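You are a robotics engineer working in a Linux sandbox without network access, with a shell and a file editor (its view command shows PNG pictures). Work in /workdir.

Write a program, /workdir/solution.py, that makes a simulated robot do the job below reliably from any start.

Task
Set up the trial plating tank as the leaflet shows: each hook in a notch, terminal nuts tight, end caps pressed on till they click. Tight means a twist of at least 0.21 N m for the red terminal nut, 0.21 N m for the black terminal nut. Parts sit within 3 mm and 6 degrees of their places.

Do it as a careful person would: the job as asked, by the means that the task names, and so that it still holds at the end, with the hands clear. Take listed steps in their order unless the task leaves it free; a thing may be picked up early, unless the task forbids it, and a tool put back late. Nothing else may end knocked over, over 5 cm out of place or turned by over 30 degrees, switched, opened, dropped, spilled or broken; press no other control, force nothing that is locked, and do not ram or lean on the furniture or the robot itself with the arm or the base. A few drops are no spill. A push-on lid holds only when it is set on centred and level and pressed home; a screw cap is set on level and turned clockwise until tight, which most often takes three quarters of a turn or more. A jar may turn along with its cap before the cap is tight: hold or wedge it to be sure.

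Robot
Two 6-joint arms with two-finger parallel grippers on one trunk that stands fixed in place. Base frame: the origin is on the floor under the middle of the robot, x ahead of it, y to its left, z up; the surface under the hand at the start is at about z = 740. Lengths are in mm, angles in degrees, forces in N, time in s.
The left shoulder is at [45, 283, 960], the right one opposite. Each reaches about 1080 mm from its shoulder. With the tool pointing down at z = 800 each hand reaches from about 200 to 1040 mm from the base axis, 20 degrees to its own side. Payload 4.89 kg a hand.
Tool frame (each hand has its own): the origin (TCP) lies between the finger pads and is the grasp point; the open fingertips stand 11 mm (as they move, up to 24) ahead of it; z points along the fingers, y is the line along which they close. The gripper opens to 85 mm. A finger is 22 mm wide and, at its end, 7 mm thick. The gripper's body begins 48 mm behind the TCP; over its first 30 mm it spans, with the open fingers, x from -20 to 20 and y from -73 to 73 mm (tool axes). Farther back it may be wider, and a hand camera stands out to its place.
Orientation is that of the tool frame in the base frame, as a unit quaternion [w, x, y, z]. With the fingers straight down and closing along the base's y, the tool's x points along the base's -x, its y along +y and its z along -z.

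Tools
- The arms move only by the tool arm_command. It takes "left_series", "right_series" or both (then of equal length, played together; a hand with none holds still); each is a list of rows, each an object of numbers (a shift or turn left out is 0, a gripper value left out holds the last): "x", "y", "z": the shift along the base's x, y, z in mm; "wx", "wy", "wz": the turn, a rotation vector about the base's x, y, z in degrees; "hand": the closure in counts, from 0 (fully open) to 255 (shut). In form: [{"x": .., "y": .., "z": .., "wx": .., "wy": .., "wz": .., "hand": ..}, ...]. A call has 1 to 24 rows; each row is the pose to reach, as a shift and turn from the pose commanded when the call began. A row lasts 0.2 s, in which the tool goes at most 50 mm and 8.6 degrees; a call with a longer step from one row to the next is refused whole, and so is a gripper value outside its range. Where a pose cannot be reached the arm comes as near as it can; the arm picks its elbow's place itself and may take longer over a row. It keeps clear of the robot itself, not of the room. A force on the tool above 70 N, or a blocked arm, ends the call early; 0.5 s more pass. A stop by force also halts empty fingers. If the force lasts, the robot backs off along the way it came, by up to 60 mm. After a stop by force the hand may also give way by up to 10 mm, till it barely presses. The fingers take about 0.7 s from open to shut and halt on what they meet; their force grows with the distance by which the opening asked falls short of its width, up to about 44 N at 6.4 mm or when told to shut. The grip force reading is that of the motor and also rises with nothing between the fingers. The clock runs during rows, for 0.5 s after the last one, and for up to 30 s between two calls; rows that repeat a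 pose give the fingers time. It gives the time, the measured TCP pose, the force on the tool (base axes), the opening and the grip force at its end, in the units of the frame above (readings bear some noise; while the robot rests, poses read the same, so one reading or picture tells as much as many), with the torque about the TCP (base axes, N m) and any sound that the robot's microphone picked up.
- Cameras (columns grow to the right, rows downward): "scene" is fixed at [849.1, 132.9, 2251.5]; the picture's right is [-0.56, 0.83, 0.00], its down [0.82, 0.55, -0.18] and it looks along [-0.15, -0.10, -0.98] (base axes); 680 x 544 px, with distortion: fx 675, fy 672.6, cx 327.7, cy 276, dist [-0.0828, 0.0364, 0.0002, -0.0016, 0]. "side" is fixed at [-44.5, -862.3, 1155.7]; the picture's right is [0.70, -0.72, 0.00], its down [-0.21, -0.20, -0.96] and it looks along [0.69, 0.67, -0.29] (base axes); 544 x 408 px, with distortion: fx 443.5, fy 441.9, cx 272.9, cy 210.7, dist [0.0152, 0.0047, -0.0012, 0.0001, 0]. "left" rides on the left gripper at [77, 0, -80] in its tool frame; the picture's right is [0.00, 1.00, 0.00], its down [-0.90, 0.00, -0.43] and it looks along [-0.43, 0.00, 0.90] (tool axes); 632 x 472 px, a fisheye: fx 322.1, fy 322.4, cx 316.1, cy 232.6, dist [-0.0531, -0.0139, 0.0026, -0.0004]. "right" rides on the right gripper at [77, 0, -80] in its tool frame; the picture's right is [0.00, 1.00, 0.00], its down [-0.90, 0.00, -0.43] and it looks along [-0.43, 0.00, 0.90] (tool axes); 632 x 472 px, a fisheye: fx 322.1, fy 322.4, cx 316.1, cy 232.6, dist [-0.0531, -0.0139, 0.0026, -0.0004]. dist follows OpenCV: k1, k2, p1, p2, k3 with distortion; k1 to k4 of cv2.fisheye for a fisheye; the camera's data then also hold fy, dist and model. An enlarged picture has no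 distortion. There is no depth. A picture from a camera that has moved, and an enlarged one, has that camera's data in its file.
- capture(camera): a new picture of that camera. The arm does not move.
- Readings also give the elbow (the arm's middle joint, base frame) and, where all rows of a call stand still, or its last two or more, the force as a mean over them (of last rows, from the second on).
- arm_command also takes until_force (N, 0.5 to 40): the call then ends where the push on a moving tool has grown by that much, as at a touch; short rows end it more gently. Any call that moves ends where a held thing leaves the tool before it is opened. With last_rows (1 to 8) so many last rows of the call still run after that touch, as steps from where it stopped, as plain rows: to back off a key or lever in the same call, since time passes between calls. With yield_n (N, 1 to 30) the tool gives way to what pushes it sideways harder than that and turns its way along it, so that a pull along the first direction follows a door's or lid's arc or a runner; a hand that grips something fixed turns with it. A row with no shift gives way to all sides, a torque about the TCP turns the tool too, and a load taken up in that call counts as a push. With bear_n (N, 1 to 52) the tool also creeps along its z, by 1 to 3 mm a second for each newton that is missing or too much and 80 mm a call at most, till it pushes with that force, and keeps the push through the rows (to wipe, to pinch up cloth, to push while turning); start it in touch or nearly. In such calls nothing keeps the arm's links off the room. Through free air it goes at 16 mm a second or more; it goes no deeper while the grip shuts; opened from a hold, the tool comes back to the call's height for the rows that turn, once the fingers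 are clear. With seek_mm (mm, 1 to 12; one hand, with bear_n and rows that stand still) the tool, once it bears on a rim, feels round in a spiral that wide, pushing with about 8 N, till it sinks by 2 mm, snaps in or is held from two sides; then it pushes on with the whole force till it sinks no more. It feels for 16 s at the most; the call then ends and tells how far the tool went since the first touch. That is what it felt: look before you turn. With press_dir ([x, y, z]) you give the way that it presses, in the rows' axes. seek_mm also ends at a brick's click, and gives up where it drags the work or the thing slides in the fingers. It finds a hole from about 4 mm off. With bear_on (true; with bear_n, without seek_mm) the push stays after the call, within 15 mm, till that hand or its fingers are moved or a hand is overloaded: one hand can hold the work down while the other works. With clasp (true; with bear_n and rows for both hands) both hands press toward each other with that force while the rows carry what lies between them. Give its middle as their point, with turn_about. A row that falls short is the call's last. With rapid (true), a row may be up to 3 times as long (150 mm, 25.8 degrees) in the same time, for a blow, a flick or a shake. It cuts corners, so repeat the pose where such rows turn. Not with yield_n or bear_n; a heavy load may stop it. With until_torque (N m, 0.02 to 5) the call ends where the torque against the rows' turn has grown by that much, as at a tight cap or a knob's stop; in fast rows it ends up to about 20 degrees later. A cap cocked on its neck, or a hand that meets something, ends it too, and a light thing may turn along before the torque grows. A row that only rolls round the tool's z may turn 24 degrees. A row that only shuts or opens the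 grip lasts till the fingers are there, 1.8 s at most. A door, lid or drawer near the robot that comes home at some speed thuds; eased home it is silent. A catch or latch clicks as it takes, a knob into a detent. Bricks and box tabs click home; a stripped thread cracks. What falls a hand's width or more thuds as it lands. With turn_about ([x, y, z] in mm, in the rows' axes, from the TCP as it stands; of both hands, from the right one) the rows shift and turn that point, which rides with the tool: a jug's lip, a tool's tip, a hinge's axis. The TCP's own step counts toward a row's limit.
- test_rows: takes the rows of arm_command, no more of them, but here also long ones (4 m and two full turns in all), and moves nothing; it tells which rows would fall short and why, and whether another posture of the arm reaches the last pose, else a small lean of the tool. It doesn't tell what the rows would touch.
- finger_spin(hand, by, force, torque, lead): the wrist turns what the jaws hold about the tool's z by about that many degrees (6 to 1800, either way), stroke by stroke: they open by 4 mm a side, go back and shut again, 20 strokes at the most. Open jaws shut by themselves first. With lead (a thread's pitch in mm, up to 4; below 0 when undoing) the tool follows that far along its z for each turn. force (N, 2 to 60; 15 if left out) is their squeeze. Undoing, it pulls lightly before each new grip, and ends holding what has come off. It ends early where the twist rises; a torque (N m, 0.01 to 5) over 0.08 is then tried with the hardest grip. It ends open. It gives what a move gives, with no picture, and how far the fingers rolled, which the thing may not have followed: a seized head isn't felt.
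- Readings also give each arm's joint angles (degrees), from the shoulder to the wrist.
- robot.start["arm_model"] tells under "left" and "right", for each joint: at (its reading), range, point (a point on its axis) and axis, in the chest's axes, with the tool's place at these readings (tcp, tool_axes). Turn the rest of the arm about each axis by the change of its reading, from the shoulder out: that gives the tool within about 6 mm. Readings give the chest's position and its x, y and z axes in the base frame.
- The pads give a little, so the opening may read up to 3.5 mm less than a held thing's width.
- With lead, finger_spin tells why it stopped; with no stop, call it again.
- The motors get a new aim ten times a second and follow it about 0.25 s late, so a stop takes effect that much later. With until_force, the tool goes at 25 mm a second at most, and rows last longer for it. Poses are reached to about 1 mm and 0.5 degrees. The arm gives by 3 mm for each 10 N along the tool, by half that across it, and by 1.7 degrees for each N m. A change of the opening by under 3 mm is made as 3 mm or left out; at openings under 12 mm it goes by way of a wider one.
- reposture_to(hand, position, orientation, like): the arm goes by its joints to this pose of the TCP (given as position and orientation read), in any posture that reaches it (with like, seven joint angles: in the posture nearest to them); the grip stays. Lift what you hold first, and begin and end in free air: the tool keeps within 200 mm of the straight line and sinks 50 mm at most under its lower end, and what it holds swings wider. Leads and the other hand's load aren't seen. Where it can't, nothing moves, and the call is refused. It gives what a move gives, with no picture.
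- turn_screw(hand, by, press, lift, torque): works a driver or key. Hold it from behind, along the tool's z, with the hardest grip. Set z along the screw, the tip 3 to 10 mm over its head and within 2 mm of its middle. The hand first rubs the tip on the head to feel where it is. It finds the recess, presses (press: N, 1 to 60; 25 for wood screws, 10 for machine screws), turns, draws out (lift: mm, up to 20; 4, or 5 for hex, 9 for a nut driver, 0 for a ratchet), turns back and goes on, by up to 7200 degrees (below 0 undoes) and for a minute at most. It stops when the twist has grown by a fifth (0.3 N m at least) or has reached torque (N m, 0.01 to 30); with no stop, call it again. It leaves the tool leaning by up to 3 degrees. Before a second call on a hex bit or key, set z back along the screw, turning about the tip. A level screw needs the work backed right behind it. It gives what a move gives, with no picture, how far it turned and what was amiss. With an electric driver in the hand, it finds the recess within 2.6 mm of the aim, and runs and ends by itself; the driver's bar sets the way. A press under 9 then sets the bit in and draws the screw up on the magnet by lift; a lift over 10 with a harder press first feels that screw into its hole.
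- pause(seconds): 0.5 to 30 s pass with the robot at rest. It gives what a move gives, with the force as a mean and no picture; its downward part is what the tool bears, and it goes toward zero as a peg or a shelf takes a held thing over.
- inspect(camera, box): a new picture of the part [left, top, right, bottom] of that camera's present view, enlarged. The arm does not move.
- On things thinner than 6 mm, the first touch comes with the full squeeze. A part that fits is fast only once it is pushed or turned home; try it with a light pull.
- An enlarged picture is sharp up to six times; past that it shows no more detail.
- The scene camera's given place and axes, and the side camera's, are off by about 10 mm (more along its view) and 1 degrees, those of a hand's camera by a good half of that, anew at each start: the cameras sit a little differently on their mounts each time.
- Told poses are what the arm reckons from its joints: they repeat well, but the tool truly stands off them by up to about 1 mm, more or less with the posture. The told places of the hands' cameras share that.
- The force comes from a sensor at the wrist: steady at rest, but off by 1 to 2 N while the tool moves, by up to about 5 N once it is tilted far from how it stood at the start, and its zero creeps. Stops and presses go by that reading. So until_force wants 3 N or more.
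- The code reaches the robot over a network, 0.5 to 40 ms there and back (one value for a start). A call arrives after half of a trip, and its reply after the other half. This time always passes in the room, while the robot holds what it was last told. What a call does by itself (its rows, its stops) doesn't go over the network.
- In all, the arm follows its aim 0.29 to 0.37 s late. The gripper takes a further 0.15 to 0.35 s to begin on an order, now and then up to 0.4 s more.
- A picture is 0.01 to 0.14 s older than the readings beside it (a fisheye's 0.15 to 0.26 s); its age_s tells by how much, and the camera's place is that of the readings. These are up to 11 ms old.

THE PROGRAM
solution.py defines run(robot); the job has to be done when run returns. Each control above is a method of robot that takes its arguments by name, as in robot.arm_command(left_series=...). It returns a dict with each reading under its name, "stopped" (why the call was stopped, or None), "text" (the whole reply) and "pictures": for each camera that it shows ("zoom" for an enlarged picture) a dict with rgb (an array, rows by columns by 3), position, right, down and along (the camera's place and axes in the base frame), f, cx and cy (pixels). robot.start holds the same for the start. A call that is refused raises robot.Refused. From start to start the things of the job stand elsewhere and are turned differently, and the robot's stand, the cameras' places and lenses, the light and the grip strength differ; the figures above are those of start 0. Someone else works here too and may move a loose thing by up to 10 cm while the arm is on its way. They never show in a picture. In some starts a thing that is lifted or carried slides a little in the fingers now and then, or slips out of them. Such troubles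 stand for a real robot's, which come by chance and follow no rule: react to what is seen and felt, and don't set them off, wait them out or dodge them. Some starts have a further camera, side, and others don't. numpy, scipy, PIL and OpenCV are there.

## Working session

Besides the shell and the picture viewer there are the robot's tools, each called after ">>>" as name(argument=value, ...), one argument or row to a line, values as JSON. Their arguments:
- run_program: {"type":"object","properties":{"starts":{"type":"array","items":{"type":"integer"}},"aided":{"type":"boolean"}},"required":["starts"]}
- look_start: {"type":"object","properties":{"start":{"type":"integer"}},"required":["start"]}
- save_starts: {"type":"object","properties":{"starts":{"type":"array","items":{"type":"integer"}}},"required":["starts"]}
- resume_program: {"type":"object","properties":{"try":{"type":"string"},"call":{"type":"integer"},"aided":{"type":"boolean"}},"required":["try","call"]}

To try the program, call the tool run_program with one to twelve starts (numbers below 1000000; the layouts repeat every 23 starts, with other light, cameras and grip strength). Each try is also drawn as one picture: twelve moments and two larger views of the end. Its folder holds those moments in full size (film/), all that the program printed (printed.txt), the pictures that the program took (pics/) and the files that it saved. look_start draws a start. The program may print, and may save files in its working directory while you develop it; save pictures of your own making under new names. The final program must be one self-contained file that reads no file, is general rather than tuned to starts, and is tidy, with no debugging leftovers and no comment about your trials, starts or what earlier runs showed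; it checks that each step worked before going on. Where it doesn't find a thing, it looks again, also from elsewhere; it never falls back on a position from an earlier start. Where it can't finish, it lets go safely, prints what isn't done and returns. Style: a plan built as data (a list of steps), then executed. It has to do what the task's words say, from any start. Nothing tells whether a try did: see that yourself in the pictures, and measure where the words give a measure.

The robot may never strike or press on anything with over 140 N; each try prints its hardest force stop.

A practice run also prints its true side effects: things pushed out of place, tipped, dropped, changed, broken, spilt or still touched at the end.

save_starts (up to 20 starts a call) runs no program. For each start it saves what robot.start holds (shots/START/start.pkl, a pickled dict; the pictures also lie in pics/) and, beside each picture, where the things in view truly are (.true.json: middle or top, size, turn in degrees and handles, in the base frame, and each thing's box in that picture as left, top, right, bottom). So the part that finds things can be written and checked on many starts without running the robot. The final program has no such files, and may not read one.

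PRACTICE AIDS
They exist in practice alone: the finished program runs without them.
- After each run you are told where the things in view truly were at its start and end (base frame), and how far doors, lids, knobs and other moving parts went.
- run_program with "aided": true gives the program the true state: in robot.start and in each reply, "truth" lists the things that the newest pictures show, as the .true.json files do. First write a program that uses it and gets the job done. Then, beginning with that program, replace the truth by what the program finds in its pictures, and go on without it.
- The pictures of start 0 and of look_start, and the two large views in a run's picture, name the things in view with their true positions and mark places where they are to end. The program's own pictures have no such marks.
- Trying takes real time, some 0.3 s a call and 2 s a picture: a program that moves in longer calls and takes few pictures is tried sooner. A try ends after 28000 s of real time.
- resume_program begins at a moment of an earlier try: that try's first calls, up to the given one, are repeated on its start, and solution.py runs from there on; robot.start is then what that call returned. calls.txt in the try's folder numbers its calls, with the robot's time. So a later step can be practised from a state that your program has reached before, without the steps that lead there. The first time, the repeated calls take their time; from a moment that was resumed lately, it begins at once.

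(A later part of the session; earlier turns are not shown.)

View /workdir/w/a.png

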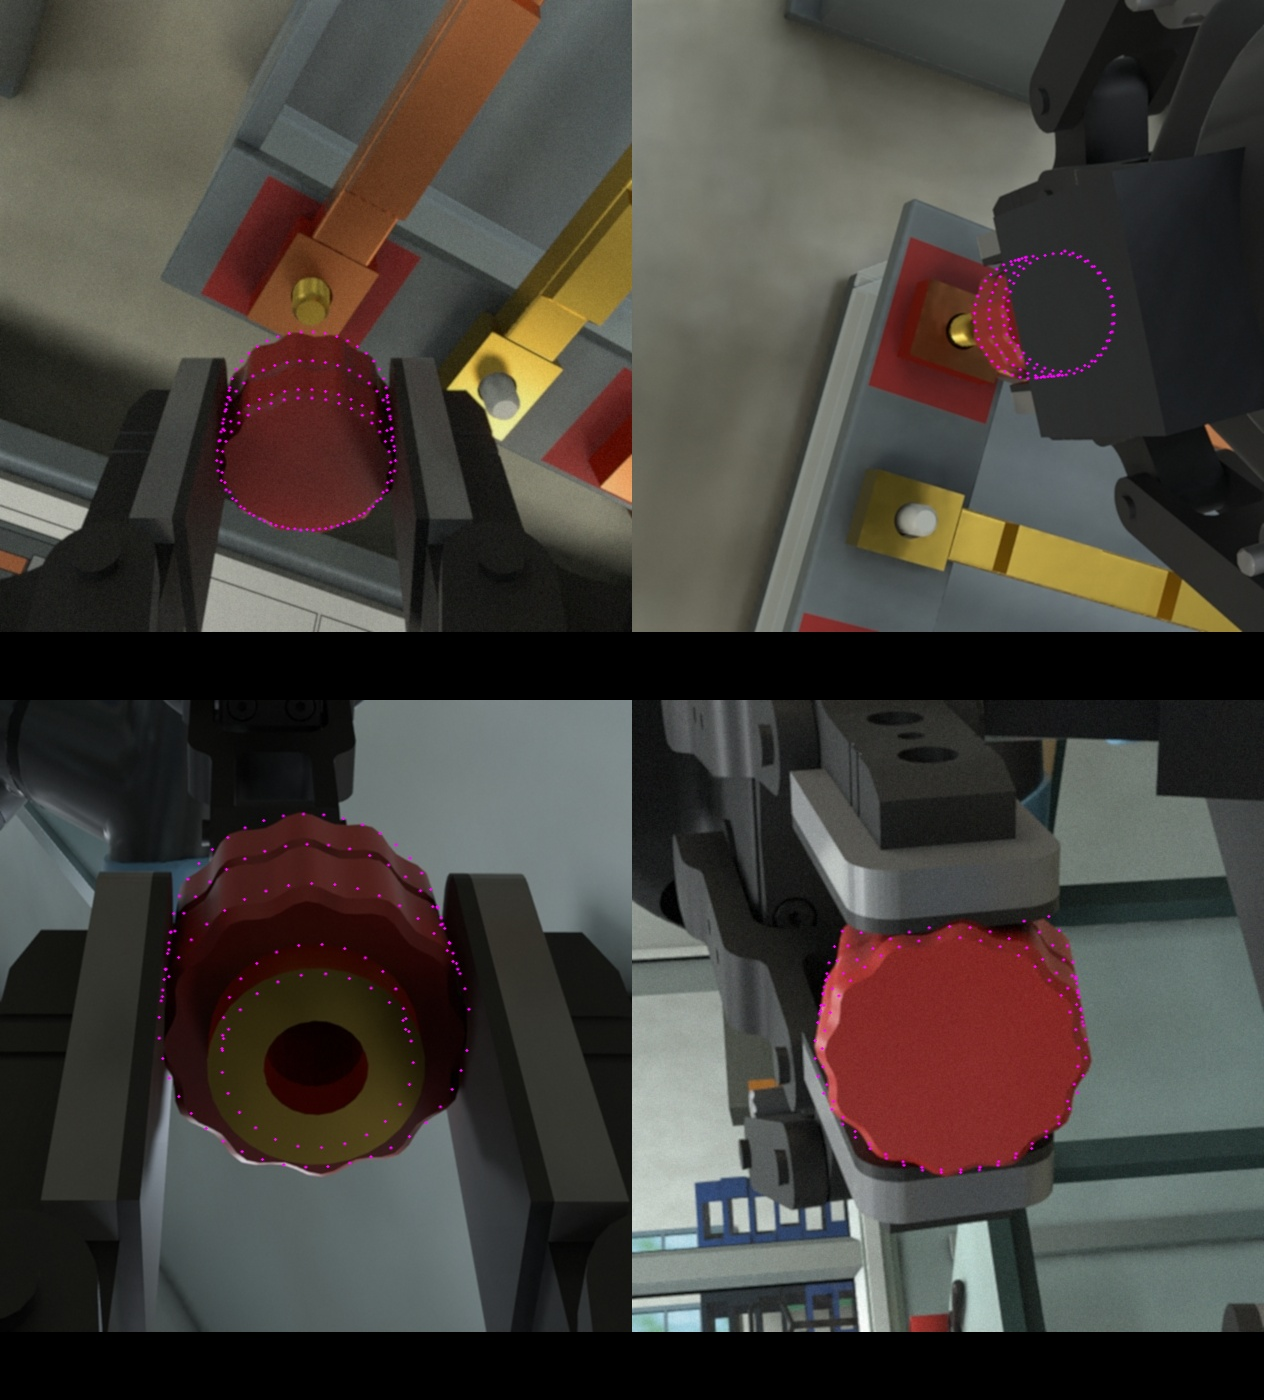

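```bash
cd /workdir; cat src/60_scout.py
```

```text
# ---------------------------------------------------------------------------------------------
# Looking: the overview, close looks, and the search for what is missing
# ---------------------------------------------------------------------------------------------

OVERVIEW = {  # the camera's place, the spot of the bench that it looks at, its heading
    "right": [((420, -200, 1200), (560, -150), 0), ((330, -100, 1200), (330, -100), 0),
              ((380, -20, 1170), (600, -130), -20), ((560, 50, 1230), (680, -120), -60),
              ((620, -150, 1250), (760, -200), -30), ((710, -100, 1260), (880, -170), -20),
              ((750, -330, 1260), (920, -380), 0), ((740, -430, 1260), (900, -620), -30),
              ((740, -620, 1260), (890, -540), 30), ((600, -680, 1220), (880, -620), 10),
              ((620, -620, 1220), (720, -450), 80), ((420, -620, 1170), (600, -420), 60),
              ((560, -480, 1220), (490, -340), 100), ((440, -620, 1200), (330, -600), 100),
              ((520, -720, 1220), (520, -680), 20), ((330, -500, 1200), (350, -620), -20),
              ((400, -500, 1220), (500, -480), 0), ((350, -380, 1170), (600, -330), 30),
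              ((450, -300, 1170), (820, -150), 10), ((600, -380, 1250), (760, -400), 0),
              ((480, -330, 1200), (620, -500), -45), ((600, -280, 1220), (480, -280), -70),
              ((330, -250, 1200), (330, -400), -60)],
    "left": [((420, 200, 1200), (560, 200), 0), ((330, 250, 1200), (330, 100), -40),
             ((380, 20, 1170), (620, 130), 20), ((560, -50, 1230), (700, 120), 60),
             ((560, 160, 1220), (490, 20), -100), ((450, 200, 1170), (820, 50), -10),
             ((620, 150, 1250), (760, 200), 30), ((720, 130, 1260), (870, 130), 20),
             ((720, 330, 1260), (880, 500), 40), ((600, 380, 1250), (760, 330), 0),
             ((760, 560, 1260), (880, 480), -20), ((620, 600, 1220), (740, 350), -80),
             ((560, 520, 1220), (430, 430), -100), ((520, 650, 1220), (520, 560), -20),
             ((420, 620, 1170), (620, 380), -60), ((330, 480, 1200), (430, 480), 0),
             ((420, 420, 1200), (350, 420), -40), ((350, 380, 1170), (600, 330), -30),
             ((400, 250, 1200), (400, 450), 70)],
}
SURVEYED = {-1: 740, 1: 600}  # how far to the right and to the left these pictures show the bench well
UNSEEN = Shape([box((200, 1500), 1500, (0, 900)), box((800, 1500), 1500, (0, 1000)), box((880, 1500), 1500, (0, 1120))],
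               grain=900)
LIKELY, SURE, CONFIRMED = 0.44, 0.57, 0.46
APART = 330  # how far to either side of the tank other people's things begin
IN_PLACE = (30, 15)  # how far a fixture may be left shifted and turned


def disc(middle, radius):
    return middle + np.vstack([radius * compass(30), radius / 2 * compass(60, 15), [0 * EZ]])


class Scout:
    def __init__(self, rig):
        self.rig, self.world, self.combed = rig, rig.world, []

    def missing(self):
        known = [thing.kind for thing in self.world.things] + [arm.held.kind for arm in self.rig.arms if arm.held]
        counts = {kind: count - known.count(kind) for kind, count in STOCK.items()}
        return {kind: count for kind, count in counts.items() if count > 0}

    @property
    def headroom(self):
        """How high a thing that has not been found may stand."""
        return max((160 if kind in INSTRUMENTS + ("rack", "stand") else 60 for kind in self.missing()), default=0)

    def overview(self, astray=0.0):
        """Pictures of the whole bench, from places that may be that far from the usual ones."""
        views = []
        for arm in self.rig.arms:
            arm.other.park()
            for eye, spot, way in OVERVIEW[arm.name]:
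                aside = self.rig.random.uniform(-astray, astray, (2, 3)) * (1, 1, 0)
                with suppress(Setback):
                    arm.travel(arm.aimed(eye + aside[0], (*spot, BENCH) + aside[1], way, 17))
                    views.append(arm.picture())
        return views

    def find_fixtures(self, astray):
        """Start afresh: calibrate the cameras on an overview, and find the large things in it."""
        self.world.things = [Thing("unseen", UNSEEN, np.eye(4))]
        for arm in self.rig.arms:
            arm.mount, arm.zeros = MOUNT, np.zeros(6)
        views = self.overview(astray)
        calibrate(self.rig.arms, views)
        self.world.things = []
        finder = Finder(self.world, views)
        for kind in FIXTURES[:-1]:
            finder.find(kind, 1, LIKELY)
        return finder

    def survey(self):
        """Find everything, looking again from elsewhere for what is not seen."""
        for astray in (0, 40, 60):
            with suppress(Setback):
                finder = self.find_fixtures(astray)
                if set(self.missing()).isdisjoint(FIXTURES[:-1]):
                    break
        if not self.world.all("tank"):
            raise Impasse("the tank was not found")
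        for arm in self.rig.arms:
            arm.cast[:] = colour_cast(self.world, [view for view in finder.views if view.hand == arm.name])
        found = self.harvest(finder, LIKELY)
        finder.find("cradle", 1, LIKELY - 0.05)
        self.note_clutter(finder)
        self.sift(finder, found)
        self.follow_up(finder)
        self.note_clutter(finder)

    def harvest(self, finder, least):
        """Find what is missing in these views; what was found may account for what hid another."""
        found = []
        while True:
            new = [thing for kind, count in self.missing().items() if kind not in FIXTURES
                   for thing in finder.find(kind, count, least)]
            found += new
            if not any(thing.kind in HANGERS for thing in new):
                return found

    def note_clutter(self, finder):
        """Take strong lines that nothing accounts for as the tops of other things, unless they hang
        in the air over a known one. Tall things near the wall reach back to it."""
        world, (lines, weights) = self.world, finder.unexplained(400)
        points, whose = along_lines(lines, 5)
        height, gap = points[:, 2] - world.top, world.distance(points, far=200)
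        apart = (np.abs(points[:, 1] - world.tank.middle[1]) > APART) & (gap > 45)
        apart &= (height < 55) | (points[:, 0] > world.wall - 330)
        least = np.where(apart, 3.2, np.where(height < 30, 6, 20))
        real, aloft = (height > 3) & (gap > 9) & (weights[whose] > least), (height > 40) & (gap > 45)
        low, tall = points[real & ~aloft], points[real & aloft]
        plumb = np.linspace(tall, tall * (1, 1, 0) + world.top * EZ, 30, axis=1)
        tall = tall[world.distance(plumb, world.all("shelf", "leaflet")).min(1) > 20]
        backs = [np.array([x, y, z]) + (back, 0, -drop) for x, y, z in np.unique(tall // 12, axis=0) * 12 + 6
                 for drop in np.arange(0, z - world.top, 20)
                 for back in range(0, 200 if x > world.wall - 260 else 1, 25)]
        backs = np.unique(np.reshape(backs, (-1, 3)) // 8, axis=0) * 8 + 4
        world.clutter = cKDTree(np.vstack([low, tall, backs, *(self.flank(side, tall) for side in SIDES)]))
        world.bystanders = cKDTree(self.bystanders(lines[weights > 15], finder.views))

    def bystanders(self, lines, views):
        """Points on raised lines away from the tank and, as round things leave no lines, round about
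        them wherever no view shows the bare bench. Small lots of them are shadows or mistakes."""
        world = self.world
        points = along_lines(lines[lines[..., 2].min(1) > world.top + 6], 4)[0]
        points = points[np.abs(points[:, 1] - world.tank.middle[1]) > APART]
        points = points[world.distance(points) > 4]
        around = np.mgrid[-11:12, -11:12].reshape(2, -1).T
        columns = 3 * np.unique((points[:, None, :2] // 3 + around).reshape(-1, 2), axis=0)
        cells = np.vstack([np.c_[columns, np.full(len(columns), world.top + z)] for z in (15, 19)])
        tree = cKDTree(np.vstack([points, cells[filled(world, views, cells)]]))
        lots = connected_components(tree.sparse_distance_matrix(tree, 4.5))[1]
        return tree.data[np.bincount(lots)[lots] > 150]

    def flank(self, side, tall):
        """Points that fill one end of the bench, where the overview shows too little: low in
        front, and near the wall as high as a standing card, from the first tall thing on."""
        world, things = self.world, self.world.without(*self.world.all("shelf", "leaflet"))
        reach = max((side * thing.skin[:, 1]).max() for thing in things) + 60
        grid = np.mgrid[world.front:world.wall:30, reach:1100:30, 10:290:30].reshape(3, -1).T
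        beyond, tall = grid[:, 1] > SURVEYED[side], tall[(side * tall[:, 1] > reach) & (tall[:, 0] > world.wall - 330)]
        behind = (grid[:, 1] > (side * tall[:, 1]).min(initial=np.inf)) & (grid[:, 0] > tall[:, 0].min(initial=np.inf))
        beyond &= (grid[:, 2] < 80) | (grid[:, 0] > world.wall - 330)
        return grid[behind | beyond] * (1, side, 1) + world.top * EZ

    def sift(self, finder, found):
        """Look closely at doubtful finds; where one proves false, the next best gets its turn."""
        for _ in range(4):
            doubtful = sorted((thing for thing in found if thing.score < SURE), key=lambda thing: thing.score)
            if all([self.confirm(thing) for thing in doubtful if thing.score < SURE]):
                return
            found = self.harvest(finder, LIKELY)

    def follow_up(self, finder, wanted=None):
        """Look closely at the likeliest places for what is still missing."""
        x, y = np.meshgrid(np.arange(self.world.front + 20, self.world.wall - 10, 20), np.arange(-760, 560, 20))
        cells = np.c_[x.ravel(), y.ravel(), np.full(x.size, self.world.top + 14)]
        cells = cells[self.world.distance(cells) > 1]
        for shelf in self.world.all("shelf"):
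            under = apply(inverse(shelf.pose), cells)
            cells = cells[(under[:, 0] < 60) | (np.abs(under[:, 1]) > 215)]
        blind = np.clip(1 - sum(view.sees(cells, self.world.things) for view in finder.views) / 7, 0.02, 1)
        around = cdist(cells, cells) < 75
        for _ in range(14):
            kinds = [kind for kind in self.missing() if kind not in FIXTURES and wanted in (None, kind)]
            if not kinds:
                self.combed = []
                return
            lines, weights = finder.lines
            points, whose = along_lines(lines, 5)
            hints = [(points, np.minimum(weights[whose], 8) / 12 * (points[:, 2] < self.world.top + 120))]
            hints += [(spot[None], 14 / (2 + rank)) for kind in kinds if kind in SMALL
                      for rank, spot in enumerate(finder.spots(SPOTS[kind])[:4])]
            signs = sum(((cdist(cells[:, :2], p[:, :2]) < 14) * w).sum(1) for p, w in hints)
            kin = [group for group in (HANGERS + SMALL + ("rack",), INSTRUMENTS + BARS + ("stand",))
                   if set(group) & set(kinds)]
            kin = np.array([thing.middle for thing in self.world.all("tank", *sum(kin, ()))])
            unvisited = 0.12 ** (cdist(cells, np.reshape(self.combed, (-1, 3))) < 85).sum(1)
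            promise = (blind + np.minimum(signs, 3)) * unvisited * np.exp(-cdist(cells, kin).min(1) / 130)
            near = around[(around @ promise).argmax()]
            place = np.average(cells[near], 0, promise[near] + 1e-9)
            self.combed.append(place)
            self.comb(place, 85, cells[near][np.argsort(-promise[near])[:24]])

    def comb(self, place, radius, points=None, views=()):
        """Look at a place from all sides and find what is missing there."""
        ring = disc(place, radius)
        views = list(views) + self.look(ring if points is None else points, 6, ring, views)
        found = self.harvest(Finder(self.world, views), CONFIRMED) if len(views) > 2 else []
        for thing in found:
            if thing.score < SURE - 0.05 and norm(thing.middle - place) > 20:
                self.confirm(thing, False)

    def search(self, kind, place):
        """Find a lost part again: round the place, else in the tank, else over the whole bench."""
        self.comb(np.array([place[0], place[1], self.world.top + 14]), 140)
        if kind in self.missing():
            floor = apply(self.world.tank.pose, [(x, y, 22) for x in range(-105, 106, 35) for y in range(-85, 81, 33)])
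            self.comb(floor.mean(0), 125, floor, self.look(floor, 7, disc(floor.mean(0), 125)))
        if kind in self.missing():
            finder = Finder(self.world, self.overview(50))
            self.sift(finder, self.harvest(finder, LIKELY))
            self.follow_up(finder, kind)

    def take_stock(self, place):
        """See where the tank and all loose parts are; any that are gone may be at this place of the tank."""
        self.relocate(self.world.tank)
        self.mind_rack()
        for part in self.world.loose:
            self.confirm(part, False)
        if set(self.missing()) - set(FIXTURES):
            self.comb(apply(self.world.tank.pose, place), 110)

    def mind_rack(self, place=None):
        """The rack is light and easily pushed: find it again, unless it is far from the place of concern."""
        for rack in self.world.all("rack"):
            if place is None or rack.distance(place)[0] < 120:
                with suppress(Setback):
                    self.relocate(rack)

    def confirm(self, thing, comb=True):
        """Look closely at a thing and mend its pose; if it is not there, forget it and look round."""
        points = apply(thing.pose, thing.shape.points)
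        frame_points = np.vstack([points, disc(thing.middle, 45)])
        views, points = [], points[::max(1, len(points) // 40)]
        for count in (3, 2):
            views += self.look(points, count, frame_points, views, (thing,))
            best = Finder(self.world, views).best_twin([thing.kind], thing.pose, (thing,))
            if best.score > CONFIRMED + 0.05 * (count == 3):
                thing.pose, thing.score = best.pose, best.score
                self.refresh(views, thing)
                return True
        self.world.things.remove(thing)
        if comb:
            self.comb(np.array([*thing.middle[:2], self.world.top + 14]), 110, None, views)
        return False

    def refresh(self, views, but):
        """Mend the poses of the rack and of other loose things where these views show them well."""
        finder = Finder(self.world, views)
        for thing in self.world.all("rack") + self.world.loose:
            points, share = apply(thing.pose, thing.shape.points[::7]), 0.25 if thing.kind == "rack" else 0.6
            others = self.world.without(thing)
            if thing is not but and sum(view.sees(points, others).mean() > share for view in views) > 2:
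                better = finder.tested(thing.kind, thing.pose, thing.kind == "rack", (thing,))
                if better.score > SURE - 0.05:
                    thing.pose, thing.score = better.pose, better.score

    def relocate(self, fixture):
        """Find a fixture again that may have shifted. If it has been pushed far, it must go back."""
        points = apply(fixture.pose, fixture.shape.points[::len(fixture.shape.points) // 60])
        finder = Finder(self.world, self.look(points, 5, np.vstack([points, disc(fixture.middle, 170)]), (), [fixture]))
        rough = finder.tested(fixture.kind, fixture.pose, True, [fixture])
        found = [finder.tested(fixture.kind, rough.pose, False, [fixture])]
        if found[0].score < LIKELY:
            with self.world.supposing([fixture, *self.world.riders(fixture)]):
                found = finder.find(fixture.kind, 1, LIKELY - 0.1)
        if not found:
            raise Setback(f"the {fixture.kind} was not found again")
        before, T = fixture.pose, found[0].pose
        self.world.carry(fixture, T @ turn(EZ, 180) if fixture.kind == "rack" and T[:3, 0] @ before[:3, 0] < 0 else T)
        if fixture.home is None and not alike(before, fixture.pose, *IN_PLACE):
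            fixture.home = before

    def viewpoints(self, arm, points, frame_points, count, earlier, skip=(), hand=None):
        """Tool poses from which an arm's camera sees the points from sides other than those of the
        earlier eyes, and their worth. The other arm's hand may be in the way, and stay there."""
        target = (frame_points.min(0) + frame_points.max(0)) / 2
        ways = np.array([bearing(a) * np.sin(t) + EZ * np.cos(t) for t in np.radians((9, 24, 40, 56))
                         for a in np.arange(0, 360, 60 if t < 0.2 else 24)])
        nearest = max(230, 2.3 * norm(frame_points - target).max())
        eyes = np.vstack([target + ways * (nearest + further) for further in (0, 100, 220)])
        poses = arm.aimed(eyes[:, None], target, np.arange(0, 360, 45))
        q = arm.joints(poses)
        usable = np.isfinite(q[..., 0]) & (poses[..., 2, 2] < -0.45)
        balls, floor = gripper_balls(round(arm.opening)), self.world.top + self.headroom * (not hand)
        usable &= (apply(poses, balls[:, :3])[..., 2] - balls[:, 3]).min(-1) > floor
        others = [thing for thing in self.world.without(*skip)
                  if thing.kind in FIXTURES + ("leaflet",) or norm(thing.middle - target) < thing.shape.radius + 70]
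        seen = np.ones((len(eyes), len(points)), bool)
        for other in others + [hand] * bool(hand):
            local = inverse(other.pose)
            seen &= ~other.shape.hides(np.tile(apply(local, points), (len(eyes), 1)),
                                       np.repeat(apply(local, eyes), len(points), 0)).reshape(seen.shape)
        ways, need = unit(eyes - target), np.ones(len(points))
        merit = (nearest / norm(eyes - target)) ** 0.6 * (0.7 + 0.3 * ways[:, 2])
        for eye in earlier:
            merit *= np.clip(np.sin(np.radians(angle_between(ways, eye - target))) / (0.9 if hand else 0.57), 0.1, 1)
        chosen, worth, last = [], 0, arm.angles
        while len(chosen) < count and usable.any():
            gain = merit * (seen @ need + 0.01) * usable.any(1)
            k = gain.argmax()
            options = np.nonzero(usable[k])[0]
            gap = arm.clearance(q[k, options], bool(arm.other.held)) - 10 * bool(hand)
            usable[k] = False
            if gap.max() > 18:
                effort = norm((q[k, options] - last) * (1, 1, 1, 1, 1, 0.7)) + 1e3 * (gap < 18) - 4 * gap
                chosen.append(poses[k, options[effort.argmin()]])
                last, worth, need = q[k, options[effort.argmin()]], worth + gain[k], need * np.where(seen[k], 0.65, 1)
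                merit *= np.clip(angle_between(ways, ways[k]) / 35, 0.1, 1)
        return chosen, worth

    def look(self, points, count, frame_points=None, earlier=(), skip=()):
        """Pictures of the points from different sides, with the frame's points in them."""
        frame_points = points if frame_points is None else frame_points
        plans = [(arm, *self.viewpoints(arm, points, frame_points, count, [view.eye for view in earlier], skip))
                 for arm in self.rig.arms if not arm.held]
        arm, poses, _ = max(plans, key=lambda plan: plan[2] * (1 if plan[0].parked else 1.15))
        views = []
        while poses:
            with suppress(Setback):
                arm.travel(poses.pop(int(norm(arm.joints(np.array(poses)) - arm.angles).argmin())))
                views.append(arm.picture(frame_points))
        return views
```

```bash
cd /workdir; cat src/40_arm.py
```

```text
# ---------------------------------------------------------------------------------------------
# An arm: its build, its moves and its camera
# ---------------------------------------------------------------------------------------------

UPPER_ARM, FOREARM, WRIST_OFFSET, WRIST_LINK, TOOL_LENGTH = 425.0, 392.0, 133.3, 100.0, 242.0
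DOWN = np.diag([-1.0, 1.0, -1.0])
MOUNT = pose(frame((-0.4305, 0, 0.9026), EY), (77, 0, -80))
WIDE_OPEN, STAND_OFF, LOW_CARRY = 85.0, 70.0, 70.0
FOREARM_BALL, WRIST_BALL, TOOL_BALL = 8, 16, 21  # the first of each among the balls that fill an arm
GRAZE = -5.0  # the clearance at which the balls round an arm, which are larger than it, may mean a touch
COUNTS = ((0, 18.4, 45.2, 85.2), (255, 200, 120, 0))
BODY_BALLS = np.array(
    [(0, 0, z, 39) for z in range(-115, -300, -25)] + [(0, 0, -TOOL_LENGTH, 50)]
    + [(x, y, -62, 14) for x in (-3, 3) for y in (-12, 0, 12)] + [(0, y, -84, 24) for y in (-22, 0, 22)]
    + [(-41, y, z, 16) for y in (-7, 7) for z in (-92, -108)]
    + [(82, 0, -98, 22), (62, 0, -104, 15), (45, 0, -108, 15)], float)


@cache
def gripper_balls(opening, fine=False):
    """Balls (x, y, z, radius in the tool frame) that fill the fingers, their links and the body."""
    h, tip = opening / 2, finger_reach(opening)
    elbow = [np.interp(opening, (0, 18, 45, 85), v) for v in ((55, 58, 61, 63), (-64, -68, -75, -88))]
    links = [np.linspace(a, b, n) for a, b, n in (((h + 7.5, tip - 45), (12.5, -77), 5), (elbow, (35, -92), 3),
                                                  ((h + 7.5, tip - 45), (h + 27, tip - 50), 3),
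                                                  ((h + 27, tip - 50), elbow, 5))]
    if fine:
        half = [(x, h + 3.5, tip - z, 3.5) for x in np.linspace(-7.5, 7.5, 4) for z in np.linspace(3.5, 35, 7)]
        half += [(x, h + y, tip - 1, 1) for x in np.linspace(-8, 8, 5) for y in (1, 6)]
        half += [(x, h + 9.5, tip - z, 4.3) for x in (-3, 3) for z in np.linspace(10, 42, 6)]
        half += [(x, y, z, 8.5) for x in (-13, 0, 13) for y, z in np.vstack(links)]
    else:
        half = [(x, h + 5, tip - z, 9) for x in (-5, 5) for z in (6, 18, 30)]
        half += [(0, y, z, 20) for y, z in (links[0][1], links[3][0], links[3][-1])]
    return np.vstack([half, np.array(half) * (1, -1, 1, 1), BODY_BALLS + (0, 0, 0, 3 * fine)])


class Arm:
    """rig holds the robot, the latest readings, the world and both arms. held is the part in the
    fingers, grip its pose in the tool frame and width its size between the pads; the grip is firm
    if it is known well enough to seat the part. claims are tool poses that the other arm keeps off."""

    def __init__(self, rig, name):
        self.rig, self.name, self.side = rig, name, 1 if name == "right" else -1
        start = rig.robot.start
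        self.base = np.add(start["chest position"], start["arm_model"][name]["point"][0])
        self.limits = np.delete(np.array(start["arm_model"][name]["range"]), 2, 0).T + [[6], [-6]]
        self.limits[1, 0], self.limits[0, 2], self.limits[:, 4] = 60, 14, (22, 158)
        self.lens = {key: value for key, value in start["pictures"][name].items() if key != "rgb"}
        self.mount, self.zeros, self.cast = MOUNT, np.zeros(6), np.ones(3)
        self.held, self.grip, self.width, self.firm, self.snagged, self.claims = None, None, 0.0, False, False, []
        self.home = pose(DOWN, (400, -560 * self.side, 1130))

    @property
    def other(self):
        return next(arm for arm in self.rig.arms if arm is not self)

    def reading(self, key):
        return np.array(self.rig.readings[f"{self.name}_{key}"], float)

    @property
    def opening(self):
        return float(self.reading("opening"))

    @property
    def push(self):
        """The force that the tool exerts along its fingers."""
        return -dot(self.reading("ft_force"), self.pose[:3, 2])

    @property
    def leans(self):
        """Has one of the arm's links touched something in the last call?"""
        return any("leant" in key and self.name in key for key in self.rig.readings)

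    @property
    def holds(self):
        """Is there anything between the shut fingers?"""
        self.rig.rest()
        return self.opening > min(self.width / 3, 2)

    @property
    def hand(self):
        return Thing("fingers", finger_shape(round(self.opening)), self.pose)

    @property
    def load(self):
        """The held part, at the pose that it has now."""
        return Thing(self.held.kind, self.held.shape, self.pose @ self.grip)

    @property
    def pose(self):
        R = Rotation.from_quat(self.reading("orientation"), scalar_first=True).as_matrix()
        return self.corrected(pose(R, self.reading("position")))

    def corrected(self, told):
        """Where the tool stands when the arm reckons it at this pose, given the errors of the joints' zeros."""
        return self.frames(self.solve(told) + self.zeros)[0]

    # --- kinematics, elbow up

    def solve(self, T):
        z = T[..., :3, 2]
        wrist = T[..., :3, 3] - TOOL_LENGTH * z - self.base
        swing = np.degrees(np.arctan2(wrist[..., 1], wrist[..., 0])
                           - self.side * np.arcsin(np.minimum(WRIST_OFFSET / norm(wrist[..., :2]), 1)))
        out, across = bearing(swing), bearing(swing + 90)
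        link = unit(cross(z, across))
        r, h = ((wrist - WRIST_LINK * link) * out).sum(-1), wrist[..., 2] - WRIST_LINK * link[..., 2]
        elbow = np.arccos(np.clip((r * r + h * h - UPPER_ARM ** 2 - FOREARM ** 2) / (2 * UPPER_ARM * FOREARM), -1, 1))
        lift = np.arctan2(r, h) - np.arctan2(FOREARM * np.sin(elbow), UPPER_ARM + FOREARM * np.cos(elbow))
        pitch = np.degrees(lift + elbow - np.arctan2((link * out).sum(-1), link[..., 2])) + 90
        roll = np.degrees(np.arctan2((link * T[..., :3, 1]).sum(-1), -(link * T[..., :3, 0]).sum(-1)))
        return np.stack([self.side * swing, np.degrees(lift), np.degrees(elbow), (pitch + 76) % 360 - 76,
                         angle_between(z, self.side * across), self.side * roll], -1)

    def joints(self, T):
        """Joint angles for tool poses; NaN where they are out of reach."""
        q = self.solve(T)
        return np.where(((q > self.limits[0]) & (q < self.limits[1])).all(-1, keepdims=True), q, np.nan)

    def reaches(self, T):
        return np.isfinite(self.joints(T)[..., 0])

    def tension(self, q, within):
        """A cost of up to 1 for joint angles that come within so many degrees of their limits."""
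        return np.maximum(0, 1 - np.minimum(q - self.limits[0], self.limits[1] - q).min(1) / within)

    def frames(self, q):
        """Tool poses for joint angles, and balls (centres, radii) that fill the arm's links."""
        out, inward = bearing(self.side * q[..., 0]), self.side * bearing(self.side * q[..., 0] + 90)

        def leaning(degrees):
            return out * np.sin(np.radians(degrees))[..., None] + EZ * np.cos(np.radians(degrees))[..., None]

        elbow = self.base + UPPER_ARM * leaning(q[..., 1])
        knuckle = elbow + FOREARM * leaning(q[..., 1] + q[..., 2])
        pitch = q[..., 1] + q[..., 2] - q[..., 3] + 90
        link, joint = leaning(pitch), knuckle + WRIST_OFFSET * inward
        lean, roll = np.radians(q[..., 4:5]), np.radians(self.side * q[..., 5:])
        z = inward * np.cos(lean) + leaning(pitch + 90) * np.sin(lean)
        x = -link * np.cos(roll) - cross(z, link) * np.sin(roll)
        centres, radii = zip(
            (self.base + 10 * inward, 75), *((at + 138 * inward, 75) for at in np.linspace(self.base, elbow, 7)),
            *((elbow + (knuckle - elbow) * s / FOREARM, 72 - s / 26) for s in (0, 70, 135, 195, 255, 310, 360, 408)),
            (knuckle - 25 * inward, 54), (knuckle + 60 * inward, 46),
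            (joint, 50), (joint - 30 * link, 46), (joint + 50 * link, 44))
        return pose(frame(z, x), joint + WRIST_LINK * link + TOOL_LENGTH * z), np.stack(centres, -2), np.array(radii)

    def balls(self, q, opening=None, load=True):
        """Coarse balls over the whole arm and what it holds."""
        T, links, radii = self.frames(q)
        local = gripper_balls(round(self.opening) if opening is None else opening)
        if self.held and load:
            skin = apply(self.grip, self.held.shape.sparse_skin)
            local = np.vstack([local, np.c_[skin, np.full(len(skin), 3.0)]])
        return np.concatenate([links, apply(T, local[:, :3])], -2), np.r_[radii, local[:, 3]]

    @property
    def angles(self):
        return self.solve(self.pose)

    def clearance(self, q, mind_other=True, opening=None, skip=None, links_only=False):
        """How far the arm stays off everything at these joint angles; negative if out of reach.
        With things to skip, what it holds is left out too."""
        result, valid = np.full(len(q), -99.0), np.isfinite(q[:, 0])
        if valid.any():
            centres, radii = self.frames(q[valid])[1:] if links_only else self.balls(q[valid], opening, skip is None)
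            off_trunk = (centres[:, WRIST_BALL:, 0] - radii[WRIST_BALL:] - 90).min(1)
            to_upper_arm = norm(centres[:, TOOL_BALL:, None] - centres[:, None, :FOREARM_BALL]) - radii[:FOREARM_BALL]
            gap = np.min([self.rig.world.clearance(centres[:, FOREARM_BALL:], radii[FOREARM_BALL:], skip or ()),
                          off_trunk, (to_upper_arm.min(2) - radii[TOOL_BALL:]).min(1, initial=np.inf)], 0)
            if mind_other:
                gap = np.minimum(gap, self.off_other(centres, radii))
            result[valid] = gap
        return result

    def off_other(self, centres, radii):
        """How far sets of balls stay off the other arm."""
        others, sizes = self.other.balls(self.other.solve(np.array([self.other.pose, *self.other.claims])))
        apart = np.min([(cdist(centres.reshape(-1, 3), one) - sizes).min(1) for one in others], 0)
        return (apart.reshape(len(centres), -1) - radii).min(1)

    # --- moves

    def command(self, rows, **options):
        reply = self.rig.call("arm_command", **{f"{self.name}_series": rows}, **options)
        return reply["stopped"]

    def follow(self, poses, **options):
        """Go through the poses, a row each. Tells why the arm stopped early, if it did."""
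        for first in range(0, len(poses), 24):
            here = self.pose
            rows = [dict(zip(("x", "y", "z", "wx", "wy", "wz"),
                             np.r_[T[:3, 3] - here[:3, 3], rotvec(T[:3, :3] @ here[:3, :3].T)].tolist()))
                    for T in poses[first:first + 24]]
            stopped = self.command(rows, **options)
            if stopped:
                return stopped
        return None

    def miss(self, T):
        return differ(T, self.pose)

    def glide(self, poses, **options):
        stopped = self.follow(poses, **options)
        if stopped or max(self.miss(poses[-1])) > 6:
            raise Setback(f"the {self.name} arm did not get there ({stopped})")

    def line(self, T, step=30.0):
        self.glide(between(self.pose, T, step, 7))

    def feel(self, poses, force):
        """Go slowly through the poses until the tool meets something. Gives what is left of the way."""
        stopped = self.follow(poses, until_force=force)
        if stopped and "was asked" not in stopped:
            raise Setback(f"the {self.name} arm was {stopped}")
        return self.miss(poses[-1])[0]

    def creep(self, T, force, step=5.0):
        return self.feel(between(self.pose, T, step, 2), force)

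    def relax(self):
        """Give way till the tool no longer pushes."""
        self.command([{}] * 6, yield_n=3)

    def back_off(self):
        self.creep(self.pose @ shift(z=-STAND_OFF), 12)

    def settle(self, T, within=0.3):
        """Take out what is left of the way to T."""
        for _ in range(3):
            distance, angle = self.miss(T)
            if distance < within and angle < within / 2:
                return
            self.line(T)

    def sweep(self, a, b, step=15.0):
        """Joint angles from a to b, so close that no part of the tool goes much over step at a time."""
        q = np.linspace(a, b, 12)
        T = self.frames(q)[0]
        turns = norm(rotvec(T[1:, :3, :3] @ np.swapaxes(T[:-1, :3, :3], 1, 2)))
        count = np.maximum(norm(np.diff(T[:, :3, 3], axis=0)), 5.5 * turns).max() * 11 / step
        return np.linspace(a, b, int(count) + 2)[1:]

    def round_tank(self, T):
        """The tool, turned as at T, at places that put the held part round the tank and over its
        height. For a small part there are low places too, also beside T."""
        if not self.held:
            return []
        world, part = self.rig.world, Thing(self.held.kind, self.held.shape, T @ self.grip)
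        places = apply(world.tank.pose, [(x, y, 0) for x in (-190, 0, 190) for y in (-180, -20, 140) if x or y != -20])
        places[:, 2] = part.middle[2] + max(0, world.top + POST_TOP + 45 - part.skin[:, 2].min())
        if part.kind in SMALL:
            beside = part.middle + np.vstack([radius * compass(60, radius) for radius in (60, 110)])
            places = np.vstack([places, beside, np.vstack([places, beside]) * (1, 1, 0) + (world.top + LOW_CARRY) * EZ])
        return moved(T, places - part.middle)

    def roadmap(self, goal, ends, margin):
        """Free joint angles, the two ends first, and the cost of going from each to each. A held
        part had better stay over the open bench, and a small one, which would bounce, low over it."""
        random = self.rig.random
        spots = [pose(DOWN, (x, y * self.side, 1130)) for x in (400, 550) for y in (-500, -250, 0)]
        for T in (self.pose, goal):
            spots += [moved(T, (-back, 0, up)) for up in (0, 40, 100, 200) for back in (0, 100) if up or back]
            spots += [moved(T, (-200, 0, 300)), T @ shift(z=-50), T @ shift(z=-130), *self.round_tank(T)]
            spots += list(moved(T, random.normal((0, 0, 30), 35, (30 * (margin < 6), 3))))
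        nodes = np.vstack([self.joints(np.array(spots)), ends.mean(0) + random.normal(0, 30, (40, 6)),
                           *(end + random.normal(0, 12, (10, 6)) for end in ends)])
        nodes = nodes[((nodes > self.limits[0]) & (nodes < self.limits[1])).all(1)]
        nodes = np.vstack([ends, nodes[self.clearance(nodes) > margin]])
        cost = cdist(*[nodes * (1, 1, 1, 0.6, 0.6, 0.4)] * 2) + 3
        if self.held:
            tools = self.frames(np.linspace(nodes[:, None], nodes, 8))[0]
            places = tools[..., :3, :] @ self.grip @ [*self.held.shape.middle, 1]
            fall = np.maximum(places[..., 2] - self.rig.world.top, LOW_CARRY) * (self.held.kind in SMALL)
            cost *= 1 + (5 * self.rig.world.perilous(places) + (fall / 110) ** 2).mean(0)
        return nodes, cost

    def route(self, goal):
        """Joint angles to pass on a free way to the goal: the shortest path through a lazily tested
        roadmap, or at last one of few legs. Only the first leg may be as tight as the place where
        the arm stands."""
        ends = np.array([self.angles, self.joints(goal)])
        here, there = self.clearance(ends)
        if there < GRAZE:
            raise Setback(f"the {self.name} arm cannot reach that")
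        for wanted, toll in ((20, 0), (8, 0), (5, 0), (3, 0), (5, 3000)):
            margin = min(wanted, np.clip(here, GRAZE, there)) - 1.5
            (nodes, cost), free = self.roadmap(goal, ends, margin), set()
            for _ in range(200):
                length, before = dijkstra(cost + toll, indices=0, return_predecessors=True)
                if not np.isfinite(length[1]):
                    break
                path = [1]
                while path[0]:
                    path.insert(0, before[path[0]])
                for a, b in zip(path, path[1:]):
                    least = margin if a else min(margin, here - 1.5)
                    if (a, b) not in free and self.clearance(self.sweep(nodes[a], nodes[b])).min() < least:
                        cost[a, b] = cost[b, a] = np.inf
                        break
                    free.add((a, b))
                else:
                    return nodes[path]
        raise Setback(f"no free way for the {self.name} arm")

    def travel(self, goal):
        """Go to a pose round whatever is in the way; the other arm makes room if its hand is empty."""
        if not self.other.held and self.crowds(goal):
            self.other.park()
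        self.go_by(self.route(goal))

    def go_by(self, path):
        """Follow a path of joint angles. A bar may swing in the fingers, so the arm feels its way with one."""
        legs = [self.sweep(a, b, 32 if self.held else 42) for a, b in zip(path, path[1:])]
        poses = self.frames(np.vstack([np.vstack([leg, leg[-1:]]) for leg in legs])[:-1])[0]
        if not (self.held and self.held.kind in BARS):
            return self.glide(poses)
        poses = np.concatenate([self.pose[None], poses])
        try:
            self.glide(poses[1:], until_force=8)
        except Setback:
            reached, self.snagged = norm(poses[:, :3, 3] - self.pose[:3, 3]).argmin(), True
            self.follow(between(self.pose, poses[max(reached - 1, 0)]))
            raise

    def crowds(self, goal):
        """Does the direct way to a pose lead near the other arm?"""
        q = self.joints(goal)
        return np.isfinite(q[0]) and self.off_other(*self.balls(self.sweep(self.angles, q, 60))).min() < 120

    @property
    def parked(self):
        return max(self.miss(self.home)) < 10

    def park(self):
        """Get out of the way, if there is a free way to do so."""
        if not self.parked:
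            with suppress(Setback):
                self.go_by(self.route(self.home))

    def spread(self, opening):
        self.command([{"hand": float(np.round(np.interp(opening, *COUNTS)))}])

    def reopen(self, opening):
        """Bring the empty fingers to an opening, elsewhere if they might catch on anything here."""
        widths = np.linspace(self.opening, opening, 5)
        if np.ptp(widths) > 3 and min(self.clearance(self.angles[None], True, round(width))[0] for width in widths) < 5:
            self.park()
        self.spread(opening)

    # --- pictures

    def picture(self, points=None, margin=10.0, window=(150, 130, 482, 136)):
        """An enlarged picture round the points, or else of a wide window that leaves the fingers out."""
        if points is not None:
            p = apply(inverse(self.pose @ self.mount), points)
            off_axis = np.arctan2(norm(p[:, :2]), p[:, 2])[:, None]
            bent = off_axis * np.polyval([*self.lens["dist"][::-1], 1], off_axis ** 2)
            pixels = unit(p[:, :2]) * bent * self.lens["f"] + (self.lens["cx"], self.lens["cy"])
            middle, half = (pixels.max(0) + pixels.min(0)) / 2, np.maximum(np.ptp(pixels, axis=0) / 2 + margin, 50)
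            half = np.minimum(half, 190)
            middle = np.clip(middle, half, np.array([631, 471]) - half)
            window = [*(middle - half), *(middle + half)]
        self.rig.rest()
        picture = self.rig.robot.inspect(camera=self.name, box=[int(v) for v in window])["pictures"]["zoom"]
        axes = frame(picture["along"], picture["right"])
        view = View(picture, self.name, pose(axes @ MOUNT[:3, :3].T, self.reading("position")), self.cast)
        view.blinds = [self.hand, self.other.hand]
        self.place(view)
        return view

    def place(self, view):
        view.blinds[0].pose = self.corrected(view.told)
        view.pose = view.blinds[0].pose @ self.mount

    def aimed(self, eyes, targets, headings, above=8.0):
        """Tool poses with the camera at the eyes and the targets that far above its axis; the
        tops of the pictures lie away from the headings."""
        down = bearing(headings) + 0.5 * EZ
        along = unit(targets - eyes)
        camera = pose(frame(along, cross(down, along)), eyes) @ turn(EX, -above)
        return camera @ inverse(self.mount)


class Rig:
    def __init__(self, robot):
        self.robot, self.readings, self.rested, self.heard = robot, robot.start, True, ""
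        self.world, self.random = World(), np.random.default_rng(0)
        self.arms = [Arm(self, name) for name in HANDS]

    def call(self, name, **arguments):
        try:
            self.readings = getattr(self.robot, name)(**arguments)
        except self.robot.Refused as refusal:
            raise Setback(f"{name} was refused: {refusal}") from None
        self.rested, self.heard = name == "pause", self.heard + str(self.readings.get("heard") or "")
        return self.readings

    def rest(self):
        """Let the arms come to a standstill, so that a picture and its readings agree."""
        if not self.rested:
            self.call("pause", seconds=0.5)
```

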